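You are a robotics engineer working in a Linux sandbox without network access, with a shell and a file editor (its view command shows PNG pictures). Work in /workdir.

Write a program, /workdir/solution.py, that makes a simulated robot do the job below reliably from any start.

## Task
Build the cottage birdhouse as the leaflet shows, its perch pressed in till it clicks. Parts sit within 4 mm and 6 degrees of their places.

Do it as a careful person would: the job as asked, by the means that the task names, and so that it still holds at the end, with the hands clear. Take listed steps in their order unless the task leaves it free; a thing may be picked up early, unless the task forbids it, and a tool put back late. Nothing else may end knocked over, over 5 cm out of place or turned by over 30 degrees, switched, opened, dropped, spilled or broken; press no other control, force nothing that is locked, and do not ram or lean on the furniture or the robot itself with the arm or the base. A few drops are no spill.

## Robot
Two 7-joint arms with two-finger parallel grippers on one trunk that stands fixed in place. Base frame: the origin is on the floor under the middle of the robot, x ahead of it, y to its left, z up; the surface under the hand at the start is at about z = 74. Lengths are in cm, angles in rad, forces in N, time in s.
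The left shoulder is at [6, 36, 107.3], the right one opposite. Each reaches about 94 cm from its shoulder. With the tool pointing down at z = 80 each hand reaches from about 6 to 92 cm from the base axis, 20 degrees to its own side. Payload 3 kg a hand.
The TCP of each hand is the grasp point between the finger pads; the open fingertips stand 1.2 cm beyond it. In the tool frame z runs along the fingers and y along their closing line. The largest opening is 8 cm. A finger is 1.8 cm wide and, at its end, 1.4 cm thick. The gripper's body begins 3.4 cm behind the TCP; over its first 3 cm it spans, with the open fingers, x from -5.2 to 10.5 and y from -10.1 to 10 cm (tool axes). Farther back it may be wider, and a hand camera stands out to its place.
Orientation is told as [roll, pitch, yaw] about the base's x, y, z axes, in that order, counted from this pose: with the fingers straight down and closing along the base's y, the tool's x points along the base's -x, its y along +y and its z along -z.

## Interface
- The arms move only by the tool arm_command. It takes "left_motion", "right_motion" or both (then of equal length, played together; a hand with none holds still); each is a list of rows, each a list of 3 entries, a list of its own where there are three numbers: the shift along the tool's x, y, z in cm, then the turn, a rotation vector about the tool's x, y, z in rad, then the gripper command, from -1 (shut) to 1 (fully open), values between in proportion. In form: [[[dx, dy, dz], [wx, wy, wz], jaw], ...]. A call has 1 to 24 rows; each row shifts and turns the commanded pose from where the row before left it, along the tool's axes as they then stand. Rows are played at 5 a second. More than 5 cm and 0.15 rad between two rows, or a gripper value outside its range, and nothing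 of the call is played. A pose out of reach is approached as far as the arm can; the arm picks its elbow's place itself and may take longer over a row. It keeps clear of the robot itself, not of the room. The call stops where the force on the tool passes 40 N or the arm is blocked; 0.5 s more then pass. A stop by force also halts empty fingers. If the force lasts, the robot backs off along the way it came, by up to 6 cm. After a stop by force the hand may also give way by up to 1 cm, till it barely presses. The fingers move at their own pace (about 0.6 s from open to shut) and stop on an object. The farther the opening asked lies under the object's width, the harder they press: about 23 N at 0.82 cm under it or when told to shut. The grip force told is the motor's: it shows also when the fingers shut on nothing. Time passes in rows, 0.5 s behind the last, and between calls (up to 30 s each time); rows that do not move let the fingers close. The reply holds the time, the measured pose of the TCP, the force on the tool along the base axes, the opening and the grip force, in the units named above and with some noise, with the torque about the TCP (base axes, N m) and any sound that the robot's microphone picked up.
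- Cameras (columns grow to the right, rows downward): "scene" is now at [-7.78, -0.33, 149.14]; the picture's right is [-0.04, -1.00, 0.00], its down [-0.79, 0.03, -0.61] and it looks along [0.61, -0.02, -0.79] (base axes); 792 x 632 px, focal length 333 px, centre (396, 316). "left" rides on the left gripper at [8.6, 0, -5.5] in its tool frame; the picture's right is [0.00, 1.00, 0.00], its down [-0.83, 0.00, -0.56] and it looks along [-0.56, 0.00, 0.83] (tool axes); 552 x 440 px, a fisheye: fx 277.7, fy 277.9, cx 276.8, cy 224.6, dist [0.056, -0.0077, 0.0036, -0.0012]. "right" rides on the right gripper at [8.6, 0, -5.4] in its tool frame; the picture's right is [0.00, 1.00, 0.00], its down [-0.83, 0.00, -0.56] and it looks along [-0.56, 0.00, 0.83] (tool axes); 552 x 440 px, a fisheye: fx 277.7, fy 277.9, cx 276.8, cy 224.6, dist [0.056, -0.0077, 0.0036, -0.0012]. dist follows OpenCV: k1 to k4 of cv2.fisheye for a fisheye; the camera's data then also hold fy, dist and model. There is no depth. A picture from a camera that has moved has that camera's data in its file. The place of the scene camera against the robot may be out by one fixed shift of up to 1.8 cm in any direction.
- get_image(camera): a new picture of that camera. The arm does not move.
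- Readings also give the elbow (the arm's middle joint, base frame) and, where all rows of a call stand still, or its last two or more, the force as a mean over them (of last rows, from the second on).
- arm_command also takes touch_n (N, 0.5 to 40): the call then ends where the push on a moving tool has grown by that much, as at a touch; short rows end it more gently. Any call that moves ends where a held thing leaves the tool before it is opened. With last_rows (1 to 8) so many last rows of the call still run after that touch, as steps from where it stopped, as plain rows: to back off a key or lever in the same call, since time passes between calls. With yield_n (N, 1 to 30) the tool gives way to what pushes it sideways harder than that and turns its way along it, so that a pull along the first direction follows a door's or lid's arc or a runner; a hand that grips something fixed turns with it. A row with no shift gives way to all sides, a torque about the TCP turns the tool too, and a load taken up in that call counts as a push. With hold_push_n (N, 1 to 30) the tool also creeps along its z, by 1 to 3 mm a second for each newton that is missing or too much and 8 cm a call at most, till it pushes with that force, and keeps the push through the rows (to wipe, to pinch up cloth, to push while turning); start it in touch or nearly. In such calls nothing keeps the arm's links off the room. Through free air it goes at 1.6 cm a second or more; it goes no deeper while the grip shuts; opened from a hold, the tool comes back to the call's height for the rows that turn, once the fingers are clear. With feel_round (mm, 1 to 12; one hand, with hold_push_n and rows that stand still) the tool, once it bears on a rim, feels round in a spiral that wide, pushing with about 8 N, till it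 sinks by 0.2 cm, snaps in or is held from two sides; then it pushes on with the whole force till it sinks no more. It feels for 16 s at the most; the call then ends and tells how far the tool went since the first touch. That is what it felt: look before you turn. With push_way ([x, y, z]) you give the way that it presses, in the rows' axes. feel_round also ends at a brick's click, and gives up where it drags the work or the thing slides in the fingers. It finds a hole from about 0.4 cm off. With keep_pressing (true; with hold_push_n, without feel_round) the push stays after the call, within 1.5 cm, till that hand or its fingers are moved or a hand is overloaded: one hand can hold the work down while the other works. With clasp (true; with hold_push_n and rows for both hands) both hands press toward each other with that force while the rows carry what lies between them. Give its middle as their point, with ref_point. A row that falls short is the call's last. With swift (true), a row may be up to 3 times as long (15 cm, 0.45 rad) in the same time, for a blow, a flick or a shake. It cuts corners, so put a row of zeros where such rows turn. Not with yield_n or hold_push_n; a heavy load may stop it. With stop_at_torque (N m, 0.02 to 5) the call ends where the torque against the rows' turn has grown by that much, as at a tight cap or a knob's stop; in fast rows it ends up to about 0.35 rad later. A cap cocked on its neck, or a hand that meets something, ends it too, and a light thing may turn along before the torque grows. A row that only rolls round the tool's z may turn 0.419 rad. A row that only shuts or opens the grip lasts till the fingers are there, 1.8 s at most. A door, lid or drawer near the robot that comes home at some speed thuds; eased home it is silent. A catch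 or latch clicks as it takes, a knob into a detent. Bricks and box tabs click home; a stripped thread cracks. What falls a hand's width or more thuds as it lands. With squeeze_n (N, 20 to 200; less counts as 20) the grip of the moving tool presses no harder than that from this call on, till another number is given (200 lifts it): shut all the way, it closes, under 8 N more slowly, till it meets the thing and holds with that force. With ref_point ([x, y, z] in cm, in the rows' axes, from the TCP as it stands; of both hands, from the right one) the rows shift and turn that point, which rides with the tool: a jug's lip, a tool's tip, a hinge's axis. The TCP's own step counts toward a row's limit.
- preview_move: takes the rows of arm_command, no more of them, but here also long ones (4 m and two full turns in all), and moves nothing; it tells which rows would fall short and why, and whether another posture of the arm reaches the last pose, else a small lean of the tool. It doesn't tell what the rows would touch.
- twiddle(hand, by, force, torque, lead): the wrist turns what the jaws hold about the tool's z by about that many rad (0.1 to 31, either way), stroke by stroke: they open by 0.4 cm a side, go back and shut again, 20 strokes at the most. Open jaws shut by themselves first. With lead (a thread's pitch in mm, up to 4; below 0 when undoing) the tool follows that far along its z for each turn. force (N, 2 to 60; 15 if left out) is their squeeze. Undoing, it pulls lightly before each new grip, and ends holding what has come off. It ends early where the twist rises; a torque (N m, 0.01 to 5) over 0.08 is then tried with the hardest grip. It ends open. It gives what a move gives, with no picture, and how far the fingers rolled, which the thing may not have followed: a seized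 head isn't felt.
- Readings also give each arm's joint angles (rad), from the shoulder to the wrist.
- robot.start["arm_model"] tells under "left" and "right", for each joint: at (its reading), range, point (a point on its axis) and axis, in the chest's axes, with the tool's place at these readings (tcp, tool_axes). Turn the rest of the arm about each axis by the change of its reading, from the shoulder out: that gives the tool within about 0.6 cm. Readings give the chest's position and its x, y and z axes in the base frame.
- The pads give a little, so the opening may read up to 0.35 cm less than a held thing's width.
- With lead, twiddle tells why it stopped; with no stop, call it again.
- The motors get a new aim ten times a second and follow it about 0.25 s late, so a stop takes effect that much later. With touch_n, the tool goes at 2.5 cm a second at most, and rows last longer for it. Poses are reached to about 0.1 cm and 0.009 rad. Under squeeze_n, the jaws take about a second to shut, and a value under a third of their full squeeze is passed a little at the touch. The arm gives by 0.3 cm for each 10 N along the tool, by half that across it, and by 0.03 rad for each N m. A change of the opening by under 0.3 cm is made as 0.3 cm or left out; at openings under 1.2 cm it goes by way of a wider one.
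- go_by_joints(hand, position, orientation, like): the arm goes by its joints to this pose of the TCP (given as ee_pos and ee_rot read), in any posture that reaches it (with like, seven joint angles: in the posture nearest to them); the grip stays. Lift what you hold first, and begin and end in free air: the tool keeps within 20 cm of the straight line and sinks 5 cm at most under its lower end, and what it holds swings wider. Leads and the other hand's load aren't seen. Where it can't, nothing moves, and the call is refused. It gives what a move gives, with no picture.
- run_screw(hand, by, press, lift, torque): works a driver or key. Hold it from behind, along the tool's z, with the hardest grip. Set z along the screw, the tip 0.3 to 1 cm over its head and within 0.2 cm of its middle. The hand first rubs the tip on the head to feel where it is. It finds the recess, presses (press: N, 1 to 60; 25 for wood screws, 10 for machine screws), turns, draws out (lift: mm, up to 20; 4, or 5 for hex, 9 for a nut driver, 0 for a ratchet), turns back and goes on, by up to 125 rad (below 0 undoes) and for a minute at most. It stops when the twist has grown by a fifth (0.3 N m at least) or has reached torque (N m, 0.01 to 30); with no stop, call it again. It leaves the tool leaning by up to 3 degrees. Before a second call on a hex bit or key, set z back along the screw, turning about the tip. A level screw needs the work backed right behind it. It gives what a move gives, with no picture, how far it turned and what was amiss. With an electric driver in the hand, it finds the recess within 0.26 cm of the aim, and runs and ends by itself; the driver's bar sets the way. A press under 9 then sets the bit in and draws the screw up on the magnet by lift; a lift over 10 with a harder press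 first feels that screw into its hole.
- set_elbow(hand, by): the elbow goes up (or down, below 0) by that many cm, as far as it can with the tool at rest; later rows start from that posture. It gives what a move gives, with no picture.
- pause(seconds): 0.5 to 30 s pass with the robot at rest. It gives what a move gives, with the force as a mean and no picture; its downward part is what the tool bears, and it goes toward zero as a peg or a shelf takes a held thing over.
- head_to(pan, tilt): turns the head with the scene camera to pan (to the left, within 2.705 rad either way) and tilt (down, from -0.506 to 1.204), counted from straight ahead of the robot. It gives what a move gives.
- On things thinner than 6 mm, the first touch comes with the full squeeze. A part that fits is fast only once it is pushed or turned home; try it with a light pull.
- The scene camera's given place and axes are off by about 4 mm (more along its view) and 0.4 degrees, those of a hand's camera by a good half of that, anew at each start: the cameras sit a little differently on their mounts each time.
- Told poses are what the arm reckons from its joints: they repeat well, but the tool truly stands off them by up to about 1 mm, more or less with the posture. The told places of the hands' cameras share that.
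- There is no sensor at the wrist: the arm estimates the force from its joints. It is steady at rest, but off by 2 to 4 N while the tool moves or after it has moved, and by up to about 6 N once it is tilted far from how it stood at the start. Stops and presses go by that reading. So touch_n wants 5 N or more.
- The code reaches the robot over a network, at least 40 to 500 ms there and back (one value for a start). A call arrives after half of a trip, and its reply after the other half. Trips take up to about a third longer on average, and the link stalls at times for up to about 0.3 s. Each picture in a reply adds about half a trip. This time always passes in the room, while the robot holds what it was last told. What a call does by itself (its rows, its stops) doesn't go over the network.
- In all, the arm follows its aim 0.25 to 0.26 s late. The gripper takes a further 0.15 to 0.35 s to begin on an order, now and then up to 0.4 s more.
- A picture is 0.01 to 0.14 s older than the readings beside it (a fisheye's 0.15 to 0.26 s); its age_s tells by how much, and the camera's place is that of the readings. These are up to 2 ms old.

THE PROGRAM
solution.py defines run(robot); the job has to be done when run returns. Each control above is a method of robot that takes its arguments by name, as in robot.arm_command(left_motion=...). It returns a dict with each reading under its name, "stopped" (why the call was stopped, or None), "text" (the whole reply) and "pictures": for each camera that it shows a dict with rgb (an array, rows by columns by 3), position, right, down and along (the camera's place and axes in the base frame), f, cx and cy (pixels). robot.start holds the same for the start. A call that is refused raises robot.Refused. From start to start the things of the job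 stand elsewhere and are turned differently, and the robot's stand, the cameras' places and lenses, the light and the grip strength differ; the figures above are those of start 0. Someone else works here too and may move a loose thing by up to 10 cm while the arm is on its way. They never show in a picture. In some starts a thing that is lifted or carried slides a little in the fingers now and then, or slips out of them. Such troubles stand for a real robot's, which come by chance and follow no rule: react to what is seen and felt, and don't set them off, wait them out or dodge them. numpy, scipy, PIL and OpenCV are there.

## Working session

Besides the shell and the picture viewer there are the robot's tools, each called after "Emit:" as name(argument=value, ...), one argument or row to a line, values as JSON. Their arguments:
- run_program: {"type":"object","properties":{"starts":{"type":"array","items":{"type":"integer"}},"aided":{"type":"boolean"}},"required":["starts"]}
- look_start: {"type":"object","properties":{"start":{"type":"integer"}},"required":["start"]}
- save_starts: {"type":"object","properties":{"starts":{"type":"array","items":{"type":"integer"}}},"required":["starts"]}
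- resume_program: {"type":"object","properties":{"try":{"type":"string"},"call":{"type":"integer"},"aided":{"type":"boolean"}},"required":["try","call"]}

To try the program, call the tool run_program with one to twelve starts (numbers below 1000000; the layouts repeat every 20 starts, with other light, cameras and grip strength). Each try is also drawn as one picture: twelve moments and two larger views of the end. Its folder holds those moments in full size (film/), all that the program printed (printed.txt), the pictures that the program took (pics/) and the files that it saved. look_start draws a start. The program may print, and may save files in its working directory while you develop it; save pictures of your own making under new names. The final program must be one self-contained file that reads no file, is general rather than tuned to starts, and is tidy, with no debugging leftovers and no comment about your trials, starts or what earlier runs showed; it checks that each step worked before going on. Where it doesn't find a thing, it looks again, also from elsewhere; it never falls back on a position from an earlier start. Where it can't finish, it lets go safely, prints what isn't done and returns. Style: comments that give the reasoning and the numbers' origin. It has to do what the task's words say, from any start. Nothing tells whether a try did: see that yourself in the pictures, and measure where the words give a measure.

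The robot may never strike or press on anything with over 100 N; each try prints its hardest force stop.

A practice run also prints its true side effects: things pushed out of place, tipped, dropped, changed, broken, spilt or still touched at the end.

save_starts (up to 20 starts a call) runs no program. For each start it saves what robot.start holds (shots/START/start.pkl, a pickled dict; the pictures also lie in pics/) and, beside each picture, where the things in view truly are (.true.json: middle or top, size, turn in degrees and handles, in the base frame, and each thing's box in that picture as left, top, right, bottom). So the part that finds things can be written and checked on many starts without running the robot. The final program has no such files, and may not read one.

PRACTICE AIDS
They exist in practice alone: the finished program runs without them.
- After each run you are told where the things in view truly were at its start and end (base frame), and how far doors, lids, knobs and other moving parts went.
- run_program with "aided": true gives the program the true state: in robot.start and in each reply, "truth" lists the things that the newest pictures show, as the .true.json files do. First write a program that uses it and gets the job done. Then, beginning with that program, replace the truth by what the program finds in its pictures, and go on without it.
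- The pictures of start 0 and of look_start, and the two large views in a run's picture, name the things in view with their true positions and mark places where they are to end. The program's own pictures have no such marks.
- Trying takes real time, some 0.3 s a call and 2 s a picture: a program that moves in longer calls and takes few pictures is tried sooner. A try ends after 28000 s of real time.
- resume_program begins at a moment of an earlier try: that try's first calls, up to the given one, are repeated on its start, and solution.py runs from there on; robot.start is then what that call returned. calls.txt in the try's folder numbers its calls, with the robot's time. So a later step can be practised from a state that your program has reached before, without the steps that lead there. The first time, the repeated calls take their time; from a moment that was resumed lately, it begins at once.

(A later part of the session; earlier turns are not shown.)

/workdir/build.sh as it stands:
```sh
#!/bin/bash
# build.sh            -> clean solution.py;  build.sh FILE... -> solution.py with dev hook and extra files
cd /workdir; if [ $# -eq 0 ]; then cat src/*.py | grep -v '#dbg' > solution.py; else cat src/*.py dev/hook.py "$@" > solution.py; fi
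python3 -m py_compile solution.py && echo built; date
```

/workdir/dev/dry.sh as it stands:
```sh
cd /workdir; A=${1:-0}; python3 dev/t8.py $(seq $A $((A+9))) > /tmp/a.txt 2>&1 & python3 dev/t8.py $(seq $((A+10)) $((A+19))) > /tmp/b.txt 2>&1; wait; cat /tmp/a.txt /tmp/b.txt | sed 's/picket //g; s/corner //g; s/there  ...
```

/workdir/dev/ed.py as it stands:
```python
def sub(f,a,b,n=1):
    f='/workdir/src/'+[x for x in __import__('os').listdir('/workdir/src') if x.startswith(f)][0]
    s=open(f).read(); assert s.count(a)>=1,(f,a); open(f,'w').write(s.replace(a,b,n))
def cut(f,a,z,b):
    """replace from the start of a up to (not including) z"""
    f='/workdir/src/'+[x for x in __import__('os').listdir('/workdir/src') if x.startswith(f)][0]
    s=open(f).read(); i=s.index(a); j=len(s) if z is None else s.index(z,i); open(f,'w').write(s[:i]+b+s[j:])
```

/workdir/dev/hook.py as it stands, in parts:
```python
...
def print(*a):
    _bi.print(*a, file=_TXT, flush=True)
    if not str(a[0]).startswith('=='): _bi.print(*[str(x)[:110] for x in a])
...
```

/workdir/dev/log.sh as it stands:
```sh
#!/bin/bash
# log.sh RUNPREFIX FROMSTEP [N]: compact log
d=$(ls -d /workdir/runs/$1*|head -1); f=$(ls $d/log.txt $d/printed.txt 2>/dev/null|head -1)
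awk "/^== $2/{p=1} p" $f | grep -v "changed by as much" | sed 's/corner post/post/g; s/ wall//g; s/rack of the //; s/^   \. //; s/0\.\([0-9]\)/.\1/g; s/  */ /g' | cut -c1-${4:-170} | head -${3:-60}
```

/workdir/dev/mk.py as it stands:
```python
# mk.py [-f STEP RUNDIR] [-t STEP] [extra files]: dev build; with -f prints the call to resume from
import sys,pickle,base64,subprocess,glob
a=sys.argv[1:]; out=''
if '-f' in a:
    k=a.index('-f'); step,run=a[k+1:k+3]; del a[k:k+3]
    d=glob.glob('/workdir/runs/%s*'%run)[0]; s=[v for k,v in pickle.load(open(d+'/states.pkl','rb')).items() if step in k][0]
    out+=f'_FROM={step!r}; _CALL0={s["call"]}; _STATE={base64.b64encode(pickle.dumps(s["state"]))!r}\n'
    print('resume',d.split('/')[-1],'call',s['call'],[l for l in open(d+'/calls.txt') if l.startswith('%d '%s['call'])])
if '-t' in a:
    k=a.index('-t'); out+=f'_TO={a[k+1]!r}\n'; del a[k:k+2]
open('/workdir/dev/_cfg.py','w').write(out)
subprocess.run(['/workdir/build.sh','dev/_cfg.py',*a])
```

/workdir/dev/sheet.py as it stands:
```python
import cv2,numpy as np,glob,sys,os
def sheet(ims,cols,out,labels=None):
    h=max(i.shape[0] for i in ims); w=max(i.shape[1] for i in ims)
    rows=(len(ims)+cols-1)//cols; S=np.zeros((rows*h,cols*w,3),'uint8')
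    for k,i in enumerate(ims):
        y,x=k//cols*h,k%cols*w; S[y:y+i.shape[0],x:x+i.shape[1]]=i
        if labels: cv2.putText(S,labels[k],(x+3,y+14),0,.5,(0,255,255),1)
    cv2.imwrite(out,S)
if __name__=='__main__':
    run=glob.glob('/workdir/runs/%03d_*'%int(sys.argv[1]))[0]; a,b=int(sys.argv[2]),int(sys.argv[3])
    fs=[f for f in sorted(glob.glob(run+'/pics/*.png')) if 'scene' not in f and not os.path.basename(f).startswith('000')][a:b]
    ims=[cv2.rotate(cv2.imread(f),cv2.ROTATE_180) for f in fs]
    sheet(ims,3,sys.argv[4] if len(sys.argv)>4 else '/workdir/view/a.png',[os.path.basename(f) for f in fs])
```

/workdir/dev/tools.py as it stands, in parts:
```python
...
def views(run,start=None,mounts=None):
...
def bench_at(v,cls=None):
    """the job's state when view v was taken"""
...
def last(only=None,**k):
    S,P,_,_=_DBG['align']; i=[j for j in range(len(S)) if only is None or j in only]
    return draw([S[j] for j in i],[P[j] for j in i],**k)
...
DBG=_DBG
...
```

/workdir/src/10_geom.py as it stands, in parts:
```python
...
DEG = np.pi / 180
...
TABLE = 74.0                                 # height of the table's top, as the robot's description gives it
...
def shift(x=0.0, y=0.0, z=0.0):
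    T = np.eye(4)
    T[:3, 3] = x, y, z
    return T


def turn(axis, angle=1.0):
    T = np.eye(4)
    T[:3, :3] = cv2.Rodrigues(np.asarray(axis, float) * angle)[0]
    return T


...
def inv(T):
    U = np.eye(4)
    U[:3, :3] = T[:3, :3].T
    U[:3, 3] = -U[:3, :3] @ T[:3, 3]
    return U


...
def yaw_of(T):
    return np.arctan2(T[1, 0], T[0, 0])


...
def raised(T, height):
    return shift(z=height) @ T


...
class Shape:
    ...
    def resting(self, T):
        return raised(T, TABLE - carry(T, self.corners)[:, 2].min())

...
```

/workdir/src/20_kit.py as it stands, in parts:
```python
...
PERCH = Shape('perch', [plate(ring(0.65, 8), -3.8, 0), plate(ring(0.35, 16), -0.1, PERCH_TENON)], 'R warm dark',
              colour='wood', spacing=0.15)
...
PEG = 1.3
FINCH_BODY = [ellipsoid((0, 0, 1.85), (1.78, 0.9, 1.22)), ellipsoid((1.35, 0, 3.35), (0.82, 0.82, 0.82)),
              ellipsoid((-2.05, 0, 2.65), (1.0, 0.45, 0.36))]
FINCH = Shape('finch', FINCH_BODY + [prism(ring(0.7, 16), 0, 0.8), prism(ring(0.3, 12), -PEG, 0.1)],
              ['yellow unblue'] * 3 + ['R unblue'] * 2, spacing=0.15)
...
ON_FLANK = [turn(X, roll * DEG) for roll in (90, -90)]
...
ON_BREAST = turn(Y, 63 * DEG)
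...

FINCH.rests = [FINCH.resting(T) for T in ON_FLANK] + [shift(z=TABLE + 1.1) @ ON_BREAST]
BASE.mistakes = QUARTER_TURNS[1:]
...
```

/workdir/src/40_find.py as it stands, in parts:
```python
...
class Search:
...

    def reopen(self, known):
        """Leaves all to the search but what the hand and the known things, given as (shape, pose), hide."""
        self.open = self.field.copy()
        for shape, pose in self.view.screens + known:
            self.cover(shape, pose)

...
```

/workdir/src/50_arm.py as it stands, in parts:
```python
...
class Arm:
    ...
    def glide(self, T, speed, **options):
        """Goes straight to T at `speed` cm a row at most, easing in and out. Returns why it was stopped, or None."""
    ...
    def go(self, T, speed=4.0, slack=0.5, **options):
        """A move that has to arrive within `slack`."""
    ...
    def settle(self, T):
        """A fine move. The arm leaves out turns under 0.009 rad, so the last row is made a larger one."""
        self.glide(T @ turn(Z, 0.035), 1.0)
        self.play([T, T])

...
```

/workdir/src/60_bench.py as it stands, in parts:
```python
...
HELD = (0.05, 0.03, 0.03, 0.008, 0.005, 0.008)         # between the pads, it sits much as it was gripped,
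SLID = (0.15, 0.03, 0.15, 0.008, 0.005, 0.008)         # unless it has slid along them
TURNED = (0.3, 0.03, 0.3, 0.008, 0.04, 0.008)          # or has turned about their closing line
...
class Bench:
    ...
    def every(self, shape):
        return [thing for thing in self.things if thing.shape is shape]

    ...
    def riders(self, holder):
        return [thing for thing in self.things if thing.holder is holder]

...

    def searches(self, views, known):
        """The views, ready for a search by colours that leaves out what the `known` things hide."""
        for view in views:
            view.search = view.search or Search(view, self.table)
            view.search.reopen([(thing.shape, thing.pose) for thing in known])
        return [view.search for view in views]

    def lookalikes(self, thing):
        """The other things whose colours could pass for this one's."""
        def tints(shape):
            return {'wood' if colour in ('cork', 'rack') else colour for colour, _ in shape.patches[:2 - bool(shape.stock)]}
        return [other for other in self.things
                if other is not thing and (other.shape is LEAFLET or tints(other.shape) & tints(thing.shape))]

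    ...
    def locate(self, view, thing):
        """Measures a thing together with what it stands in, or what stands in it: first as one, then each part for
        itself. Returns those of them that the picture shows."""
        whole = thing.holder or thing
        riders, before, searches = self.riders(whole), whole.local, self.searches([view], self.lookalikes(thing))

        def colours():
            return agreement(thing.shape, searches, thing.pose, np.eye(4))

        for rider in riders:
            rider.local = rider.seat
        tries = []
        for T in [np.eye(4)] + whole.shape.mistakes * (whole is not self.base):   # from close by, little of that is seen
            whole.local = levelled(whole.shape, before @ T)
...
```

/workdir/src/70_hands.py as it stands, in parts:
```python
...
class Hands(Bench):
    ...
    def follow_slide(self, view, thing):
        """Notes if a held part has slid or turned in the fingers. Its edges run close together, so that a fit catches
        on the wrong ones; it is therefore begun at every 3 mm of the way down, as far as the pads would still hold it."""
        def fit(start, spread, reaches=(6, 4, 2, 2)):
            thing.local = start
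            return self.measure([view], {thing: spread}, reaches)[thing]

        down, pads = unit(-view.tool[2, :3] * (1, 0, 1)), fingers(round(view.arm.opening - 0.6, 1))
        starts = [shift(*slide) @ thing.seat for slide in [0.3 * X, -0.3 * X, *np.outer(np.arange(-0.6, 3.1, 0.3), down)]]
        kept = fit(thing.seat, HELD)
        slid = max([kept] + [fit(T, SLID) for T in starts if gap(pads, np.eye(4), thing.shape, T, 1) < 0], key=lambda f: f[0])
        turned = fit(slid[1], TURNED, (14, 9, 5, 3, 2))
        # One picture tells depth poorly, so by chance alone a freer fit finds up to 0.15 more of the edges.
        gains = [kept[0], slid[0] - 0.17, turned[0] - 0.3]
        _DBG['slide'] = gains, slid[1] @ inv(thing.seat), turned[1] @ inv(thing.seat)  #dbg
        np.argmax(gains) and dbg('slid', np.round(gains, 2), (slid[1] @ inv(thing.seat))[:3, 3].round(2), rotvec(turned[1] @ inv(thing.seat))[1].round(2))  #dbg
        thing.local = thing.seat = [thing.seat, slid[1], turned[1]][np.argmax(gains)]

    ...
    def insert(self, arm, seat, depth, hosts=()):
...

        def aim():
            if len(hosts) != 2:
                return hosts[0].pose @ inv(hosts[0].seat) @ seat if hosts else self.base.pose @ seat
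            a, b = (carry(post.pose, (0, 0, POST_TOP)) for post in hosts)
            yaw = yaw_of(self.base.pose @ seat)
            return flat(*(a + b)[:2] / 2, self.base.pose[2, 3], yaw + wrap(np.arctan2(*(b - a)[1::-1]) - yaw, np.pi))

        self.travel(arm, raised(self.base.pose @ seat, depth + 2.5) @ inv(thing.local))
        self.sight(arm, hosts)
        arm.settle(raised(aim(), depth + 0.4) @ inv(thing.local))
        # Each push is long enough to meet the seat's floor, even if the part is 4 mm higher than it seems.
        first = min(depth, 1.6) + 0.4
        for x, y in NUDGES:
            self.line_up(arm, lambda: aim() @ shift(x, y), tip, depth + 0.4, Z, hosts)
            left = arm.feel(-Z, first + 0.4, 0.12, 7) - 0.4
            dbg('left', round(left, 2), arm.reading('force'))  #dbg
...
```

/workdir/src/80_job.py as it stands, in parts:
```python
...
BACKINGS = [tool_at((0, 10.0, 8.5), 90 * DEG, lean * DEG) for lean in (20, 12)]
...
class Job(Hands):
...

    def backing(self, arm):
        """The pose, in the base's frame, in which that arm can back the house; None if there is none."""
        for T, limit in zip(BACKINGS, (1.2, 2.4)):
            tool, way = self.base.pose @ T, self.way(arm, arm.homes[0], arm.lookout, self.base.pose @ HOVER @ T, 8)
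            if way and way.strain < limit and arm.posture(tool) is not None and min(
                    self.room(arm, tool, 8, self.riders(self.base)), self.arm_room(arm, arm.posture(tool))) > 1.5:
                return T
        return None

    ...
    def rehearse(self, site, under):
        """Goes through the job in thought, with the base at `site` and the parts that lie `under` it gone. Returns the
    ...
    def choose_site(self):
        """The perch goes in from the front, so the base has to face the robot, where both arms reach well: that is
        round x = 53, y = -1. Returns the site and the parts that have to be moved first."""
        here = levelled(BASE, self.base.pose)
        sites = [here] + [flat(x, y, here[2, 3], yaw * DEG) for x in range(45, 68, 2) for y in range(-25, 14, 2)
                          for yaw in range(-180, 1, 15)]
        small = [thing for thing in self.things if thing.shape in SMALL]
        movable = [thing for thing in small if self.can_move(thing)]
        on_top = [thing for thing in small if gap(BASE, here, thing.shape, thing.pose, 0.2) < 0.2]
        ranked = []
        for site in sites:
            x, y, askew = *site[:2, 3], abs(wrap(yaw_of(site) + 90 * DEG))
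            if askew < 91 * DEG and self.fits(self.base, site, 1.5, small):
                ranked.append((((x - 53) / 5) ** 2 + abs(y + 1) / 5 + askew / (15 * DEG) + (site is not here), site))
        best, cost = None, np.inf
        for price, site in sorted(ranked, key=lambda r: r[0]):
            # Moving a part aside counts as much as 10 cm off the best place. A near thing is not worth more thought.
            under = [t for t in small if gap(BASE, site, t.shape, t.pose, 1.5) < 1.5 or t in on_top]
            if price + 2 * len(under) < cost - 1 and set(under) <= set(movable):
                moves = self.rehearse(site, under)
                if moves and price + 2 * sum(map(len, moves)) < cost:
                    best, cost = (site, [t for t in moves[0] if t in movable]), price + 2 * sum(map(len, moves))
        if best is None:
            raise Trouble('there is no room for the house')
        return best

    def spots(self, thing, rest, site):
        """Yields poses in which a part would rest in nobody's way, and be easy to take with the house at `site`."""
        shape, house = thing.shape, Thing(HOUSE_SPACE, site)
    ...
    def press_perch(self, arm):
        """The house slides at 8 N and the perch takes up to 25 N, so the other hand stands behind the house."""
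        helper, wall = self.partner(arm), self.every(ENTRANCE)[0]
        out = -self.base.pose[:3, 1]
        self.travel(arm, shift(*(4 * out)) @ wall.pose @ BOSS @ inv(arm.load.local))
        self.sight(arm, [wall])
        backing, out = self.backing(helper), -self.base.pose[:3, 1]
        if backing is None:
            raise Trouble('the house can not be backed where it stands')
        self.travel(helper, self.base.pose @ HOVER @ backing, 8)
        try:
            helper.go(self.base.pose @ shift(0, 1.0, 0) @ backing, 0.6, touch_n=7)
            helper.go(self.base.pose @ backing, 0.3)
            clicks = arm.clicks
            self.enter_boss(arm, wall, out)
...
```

```bash
cd /workdir && cat > /tmp/e.py <<'EOF'
exec(open('/workdir/dev/ed.py').read())
sub('70',"slid[0] - 0.17, turned[0] - 0.3]","slid[0] - 0.15, turned[0] - 0.29]")
sub('70',"depth + 2.5) @ inv(thing.local))","depth + 3.2) @ inv(thing.local))   # it may have slid by 3 cm")
sub('50',"        self.glide(T @ turn(Z, 0.035), 1.0)\n","        self.go(T @ turn(Z, 0.035), 1.0, touch_n=10)\n")
sub('80','''    def backing(self, arm):
        """The pose, in the base's frame, in which that arm can back the house; None if there is none."""
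        for T, limit in zip(BACKINGS, (1.2, 2.4)):''','''    def backing(self, arm, strain=2.4):
        """The pose, in the base's frame, in which that arm can back the house; None if there is none."""
        for T, limit in zip(BACKINGS, (1.2, strain)):''')
sub('80',"self.backing(helper), -self","self.backing(helper, 3.6), -self")
sub('80','''                moves = self.rehearse(site, under)
                if moves and price + 2 * sum(map(len, moves)) < cost:
                    best, cost = (site, [t for t in moves[0] if t in movable]), price + 2 * sum(map(len, moves))
''','''                moves = self.rehearse(site, under)
                price += 2 * sum(map(len, moves)) if moves else np.inf
                # The base will not stand exactly there, so a site at the edge of what can be done is a poor one.
                for x, y in itertools.product((-0.7, 0.7), repeat=2):
                    if price < cost and not self.rehearse(shift(x, y) @ site, under):
                        price += 4
                if price < cost:
                    best, cost = (site, [t for t in moves[0] if t in movable]), price
''')
EOF
python3 /tmp/e.py; for d in runs/028*; do grep "\. locate" $d/log.txt | sed 's/corner //; s/picket //; s/ wall//; s/seed //; s/nest //' | awk '{k=$4; if(!(k in m)||$6<m[k]){m[k]=$6; n[k]=$3}; if(!(k in s)||$5<s[k]){s[k]=$5}} END{for(k in m) printf "%s %s/%s@%s ", k,s[k],m[k],n[k]; print ""}' | sed 's/0\./\./g'; done;  bash dev/log.sh 028_start122 "picket fence 2" 60 150 | grep -v "^fit" | tail -n +10 | head -24
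```

```text
window .94/.7@57 gable .96/.81@53 cake .77/.74@17 fence .78/.66@76 entrance .76/.87@67 base .99/.92@13 finch .53/.0@96 perch .46/.23@75 roof .75/.93@92 post .83/.81@31 plug .81/.71@23 
window .94/.77@50 gable .94/.85@46 cake .77/.81@14 fence .81/.77@88 entrance .66/.81@74 base 1.0/.92@9 finch .44/.0@96 perch .8/.0@79 roof .81/.88@92 post .92/.85@26 plug .82/.57@18 
window .94/.76@52 gable .92/.86@48 cake .74/.82@14 fence .75/.41@73 entrance .95/.86@60 base .85/.92@9 finch .47/.0@81 perch .83/.01@65 roof .79/.92@77 post .87/.8@26 plug .76/.62@18 
window .93/.71@54 gable .95/.83@50 cake .78/.76@19 fence .73/.69@78 entrance .93/.88@62 base .81/.92@14 finch .52/.0@88 perch .41/.38@67 roof .8/.92@82 post .89/.84@35 plug .78/.71@23 
window .92/.74@56 gable .9/.85@51 cake .76/.79@16 fence .82/.78@82 entrance .96/.87@64 base 1.0/.91@12 finch .49/.0@92 perch .73/.05@70 roof .79/.92@86 post .95/.85@46 plug .81/.43@20 
window .92/.74@67 gable .98/.83@62 cake .8/.82@20 fence .83/.57@108 entrance .99/.87@76 base .2/.67@10 finch .52/.0@121 perch .88/.02@81 roof .76/.82@112 post .85/.81@32 plug .79/.35@24 
locate 95 picket fence .83 .96 [1.79] True
width picket fence 5.95 [1.2 2.2 .2] 28.9
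slid [-.12 .02 .16] -.01 [.71 .58 .58 .46 .59 .34 .33 .2 ]
line_up [-.014 -0. -.015] [-.001 .001 -.007]
left 1.29 [.7 3. .7]
line_up [.016 .018 .045] [ 0. 0. -.003]
left 1.35 [.2 2.8 .3]
line_up [-.104 .01 .053] [-.001 0. -.002]
left 1.32 [ 2.7 2.7 -1. ]
line_up [ .143 -.014 .06 ] [-.001 0. -.003]
left 1.23 [ 1.1 2.7 -1.2]
line_up [ .011 .068 -.007] [-.001 -0. .001]
left 1.27 [ 1.4 .8 -.1]
line_up [-.019 -.161 .034] [-0. -0. -.001]
line_up [ .085 .041 -.105] [ .001 -.001 -.007]
left 1.37 [ .5 1. -1.1]
line_up [-.217 .098 .128] [-0. -.001 -.007]
line_up [ .028 .025 -.038] [-0. -.001 -.003]
left 1.28 [ 1.1 1.6 -1.1]
line_up [ .282 -.113 .012] [-.001 -0. -.002]
line_up [ .087 -.001 .022] [ 0. -.001 -.007]
left -.11 [-1.3 -.3 6.4]
rel [ .019 -.223 -.132]
locate 108 picket fence .88 .57 [1.42] True
```

```bash
cd /workdir && for d in runs/028*; do grep "\. locate.* \(finch\|perch\)" $d/log.txt | awk '{printf "%s %s %s/%s %s; ", $3,substr($4,1,1),$5,$6,substr($NF,1,1)}' | sed 's/0\./\./g'; echo; done; cat > /tmp/d.py <<'EOF'
exec(open('/workdir/dev/tools.py').read())
ims=[]
for s,ks in ((110,(81,82)),(107,(96,97)),(112,(67,68))):
    V=views(28,s)
    for k in ks:
        v=V[k]; b=bench_at(v); th=b.every(FINCH if k>70 else PERCH)[0]; b.locate(v,th)
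        S,P,_,_=DBG['align']; i=[j for j,t in enumerate([b.base]+b.riders(b.base)) if t is th]
        im=last(i,k=300,pad=40); ims.append(cv2.copyMakeBorder(im,0,310-im.shape[0],0,310-im.shape[1],0))
cv2.imwrite('view/a.png',np.vstack([np.hstack(ims[:3]),np.hstack(ims[3:])]))
EOF
python3 /tmp/d.py | grep locate
```

```text
8 f .71/.95 T; 9 f .74/.95 T; 10 p .46/.87 T; 11 p .72/.77 T; 68 p .67/.8 T; 69 p .75/.73 T; 70 p .72/.65 T; 71 p .95/.87 T; 75 p .9/.23 T; 93 f .87/.96 T; 96 f .79/.0 T; 97 f .53/.96 T; 98 f .56/.95 T; 
75 p .8/.93 T; 79 p .9/.0 T; 93 f .9/.97 T; 96 f .81/.0 T; 97 f .44/.91 T; 98 f .56/.9 T; 
61 p .89/.93 T; 65 p .83/.01 T; 78 f .55/.93 T; 81 f .64/.0 T; 82 f .5/.85 T; 83 f .47/.89 T; 
9 f .72/.95 T; 10 f .73/.93 T; 11 p .41/.86 T; 12 p .77/.91 T; 13 p .75/.71 T; 63 p .91/.84 T; 67 p .85/.38 T; 83 f .83/.96 T; 88 f .73/.0 T; 89 f .52/.9 T; 90 f .53/.89 T; 
9 p .73/.88 T; 10 p .76/.59 T; 65 p .84/.14 T; 70 p .87/.05 T; 87 f .78/.93 T; 88 f .68/.94 T; 89 f .88/.96 T; 92 f .8/.0 T; 93 f .54/.92 T; 94 f .49/.9 T; 
77 p .88/.92 T; 81 p .9/.02 T; 113 f .88/.96 T; 121 f .85/.0 T; 122 f .52/.85 T; 123 f .55/.89 T; 
   . locate 81 finch 0.62 0.0 [0.] True
   . locate 82 finch 0.5 0.85 [1.85] True
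   . locate 96 finch 0.79 0.0 [0.] True
   . locate 97 finch 0.53 0.96 [1.96] True
   . locate 67 perch 0.85 0.38 [1.38] True
   . locate 68 perch 0.0 0.0 [1.] False
```

View /workdir/view/a.png

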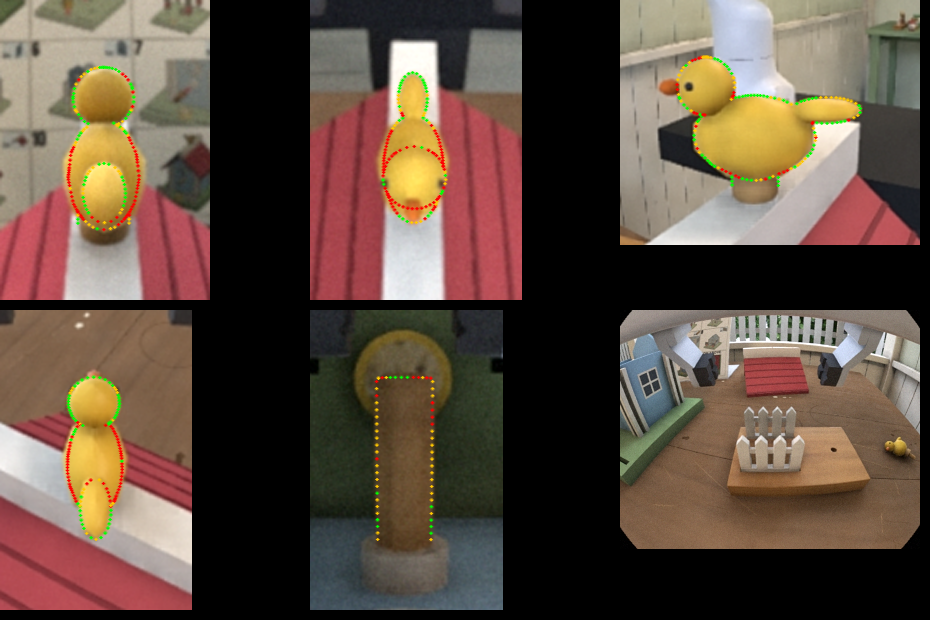

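```bash
cd /workdir && cat > /tmp/e.py <<'EOF'
exec(open('/workdir/dev/ed.py').read())
sub('70',"slid[0] - 0.15, turned[0] - 0.29]","slid[0] - 0.19, turned[0] - 0.32]")
sub('70',"a freer fit finds up to 0.15 more","a freer fit finds up to 0.18 more")
sub('60',"SLID = (0.15, 0.03, 0.15,","SLID = (0.08, 0.03, 0.15,")
sub('20',"(1.78, 0.9, 1.22)","(1.78, 1.04, 1.22)")
sub('20',"FINCH.rests = [FINCH.resting(T) for T in ON_FLANK] + [shift(z=TABLE + 1.1) @ ON_BREAST]","FINCH.rests = [raised(T, TABLE + 0.9) for T in ON_FLANK] + [raised(ON_BREAST, TABLE + 1.1)]")
sub('40','''    def reopen(self, known):
        """Leaves all to the search but what the hand and the known things, given as (shape, pose), hide."""
        self.open = self.field.copy()
''','''    def reopen(self, known, anywhere):
        """Leaves the table to the search, or the whole picture, but for what the hand and the known things hide.
        These are given as (shape, pose)."""
        self.open = self.field | anywhere
''')
sub('60',"def searches(self, views, known):","def searches(self, views, known, anywhere=False):")
sub('60',"for thing in known])\n        return [view.search","for thing in known], anywhere)\n        return [view.search")
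sub('60',"self.searches([view], self.lookalikes(thing))\n","self.searches([view], self.lookalikes(thing), True)\n")
EOF
python3 /tmp/e.py; cat > /tmp/d.py <<'EOF'
exec(open('/workdir/dev/tools.py').read())
for s,ks in ((110,(78,81,82,83)),(107,(93,96,97,98)),(112,(9,10,83,88,89,90))):
    V=views(28,s)
    for k in ks:
        v=V[k]; b=bench_at(v); th=b.every(FINCH)[0]; th.origin=None; b.locate(v,th)
        t=[t for t in v.log['truth'] if 'finch' in t['name']][0]; print('   ',(th.middle-t['centre']).round(2),t['yaw'],round(yaw_of(th.pose)/DEG))
EOF
python3 /tmp/d.py | grep -v " fit " | paste - - | sed 's/  */ /g'
```

```text
 . locate 78 finch 0.84 0.97 [1.81 1.34 1.27 1.63] True	 [-0.02 0.07 0.33] -77.0 -77
 . locate 81 finch 0.79 0.0 [0.] True	 [-0.09 0.01 -0. ] 0.0 1
 . locate 82 finch 0.68 0.83 [1.83] True	 [-0.03 0.07 0.05] 0.0 1
 . locate 83 finch 0.69 0.88 [1.89] True	 [ 0. -0. 0.06] -89.0 -89
 . locate 93 finch 0.87 0.96 [1.83 1.08 1.1 1.32] True	 [ 0.09 -0.03 -0. ] -180.0 -180
 . locate 96 finch 0.84 0.94 [0.93] True	 [-0.05 0.12 -0. ] -60.0 -61
 . locate 97 finch 0.88 0.94 [1.94] True	 [-0.1 0.1 0.04] -60.0 -60
 . locate 98 finch 0.87 0.93 [1.94] True	 [0. 0.09 0.04] -89.0 -89
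 . locate 9 finch 0.71 0.96 [1.67 1.16 0.99 1.12] True	 [ 0.01 0.04 -0. ] -118.0 -119
 . locate 10 finch 0.76 0.93 [1.69 1.3 1.24 1.33] True	 [-0.03 0.05 -0. ] 135.0 135
 . locate 83 finch 0.84 0.96 [1.8 1.16 1.22 1.37] True	 [-0.01 0.03 -0. ] 135.0 135
 . locate 88 finch 0.79 0.92 [0.91] True	 [-0.02 -0.02 -0.01] -120.0 -122
 . locate 89 finch 0.77 0.87 [1.88] True	 [-0.04 -0.01 0.03] -120.0 -120
 . locate 90 finch 0.76 0.89 [1.88] True	 [-0.08 0.04 0.03] -90.0 -91
```

```bash
cd /workdir && cp -r src /tmp/src_bak4 && timeout 550 bash dev/dry.sh && python3 dev/mk.py
```

```text
0: [55. -1.] -90 ['finch'] 5s [window 1: right] [fence 1: left] 
1: [55. -3.] -90 [] 10s [perch: left] 
2: [53. -3.] -90 [] 4s [window 1: right] [perch: left] [fence 1: left] 
3: [55. -7.] -90 ['finch'] 6s [finch: left] 
4: [53. -1.] -90 ['perch'] 3s 
5: [53. -1.] -90 [] 6s 
6: [53. -1.] -90 ['perch'] 4s 
7: [55. -1.] -90 ['finch', 'perch'] 4s [finch: left] 
8: [53. -1.] -90 ['finch'] 5s [perch: left] 
9: [57. -3.] -90 [] 6s 
10: [53. -1.] -90 [] 4s 
11: [53. -5.] -90 [] 4s 
12: [53.  3.] -90 ['finch'] 11s 
13: [53. -3.] -90 ['finch', 'perch'] 4s [finch: left] 
14: [53. -5.] -90 ['perch'] 8s 
15: [53. -1.] -90 ['finch', 'perch'] 4s jump [finch: left] 
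16: [53. -1.] -90 [] 10s detour 
17: [ 53. -13.] -90 ['perch'] 10s 
18: [53. -1.] -90 ['perch'] 5s [finch: left] 
19: [53. -1.] -90 [] 5s [perch: left] 
built
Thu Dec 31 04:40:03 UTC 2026
```

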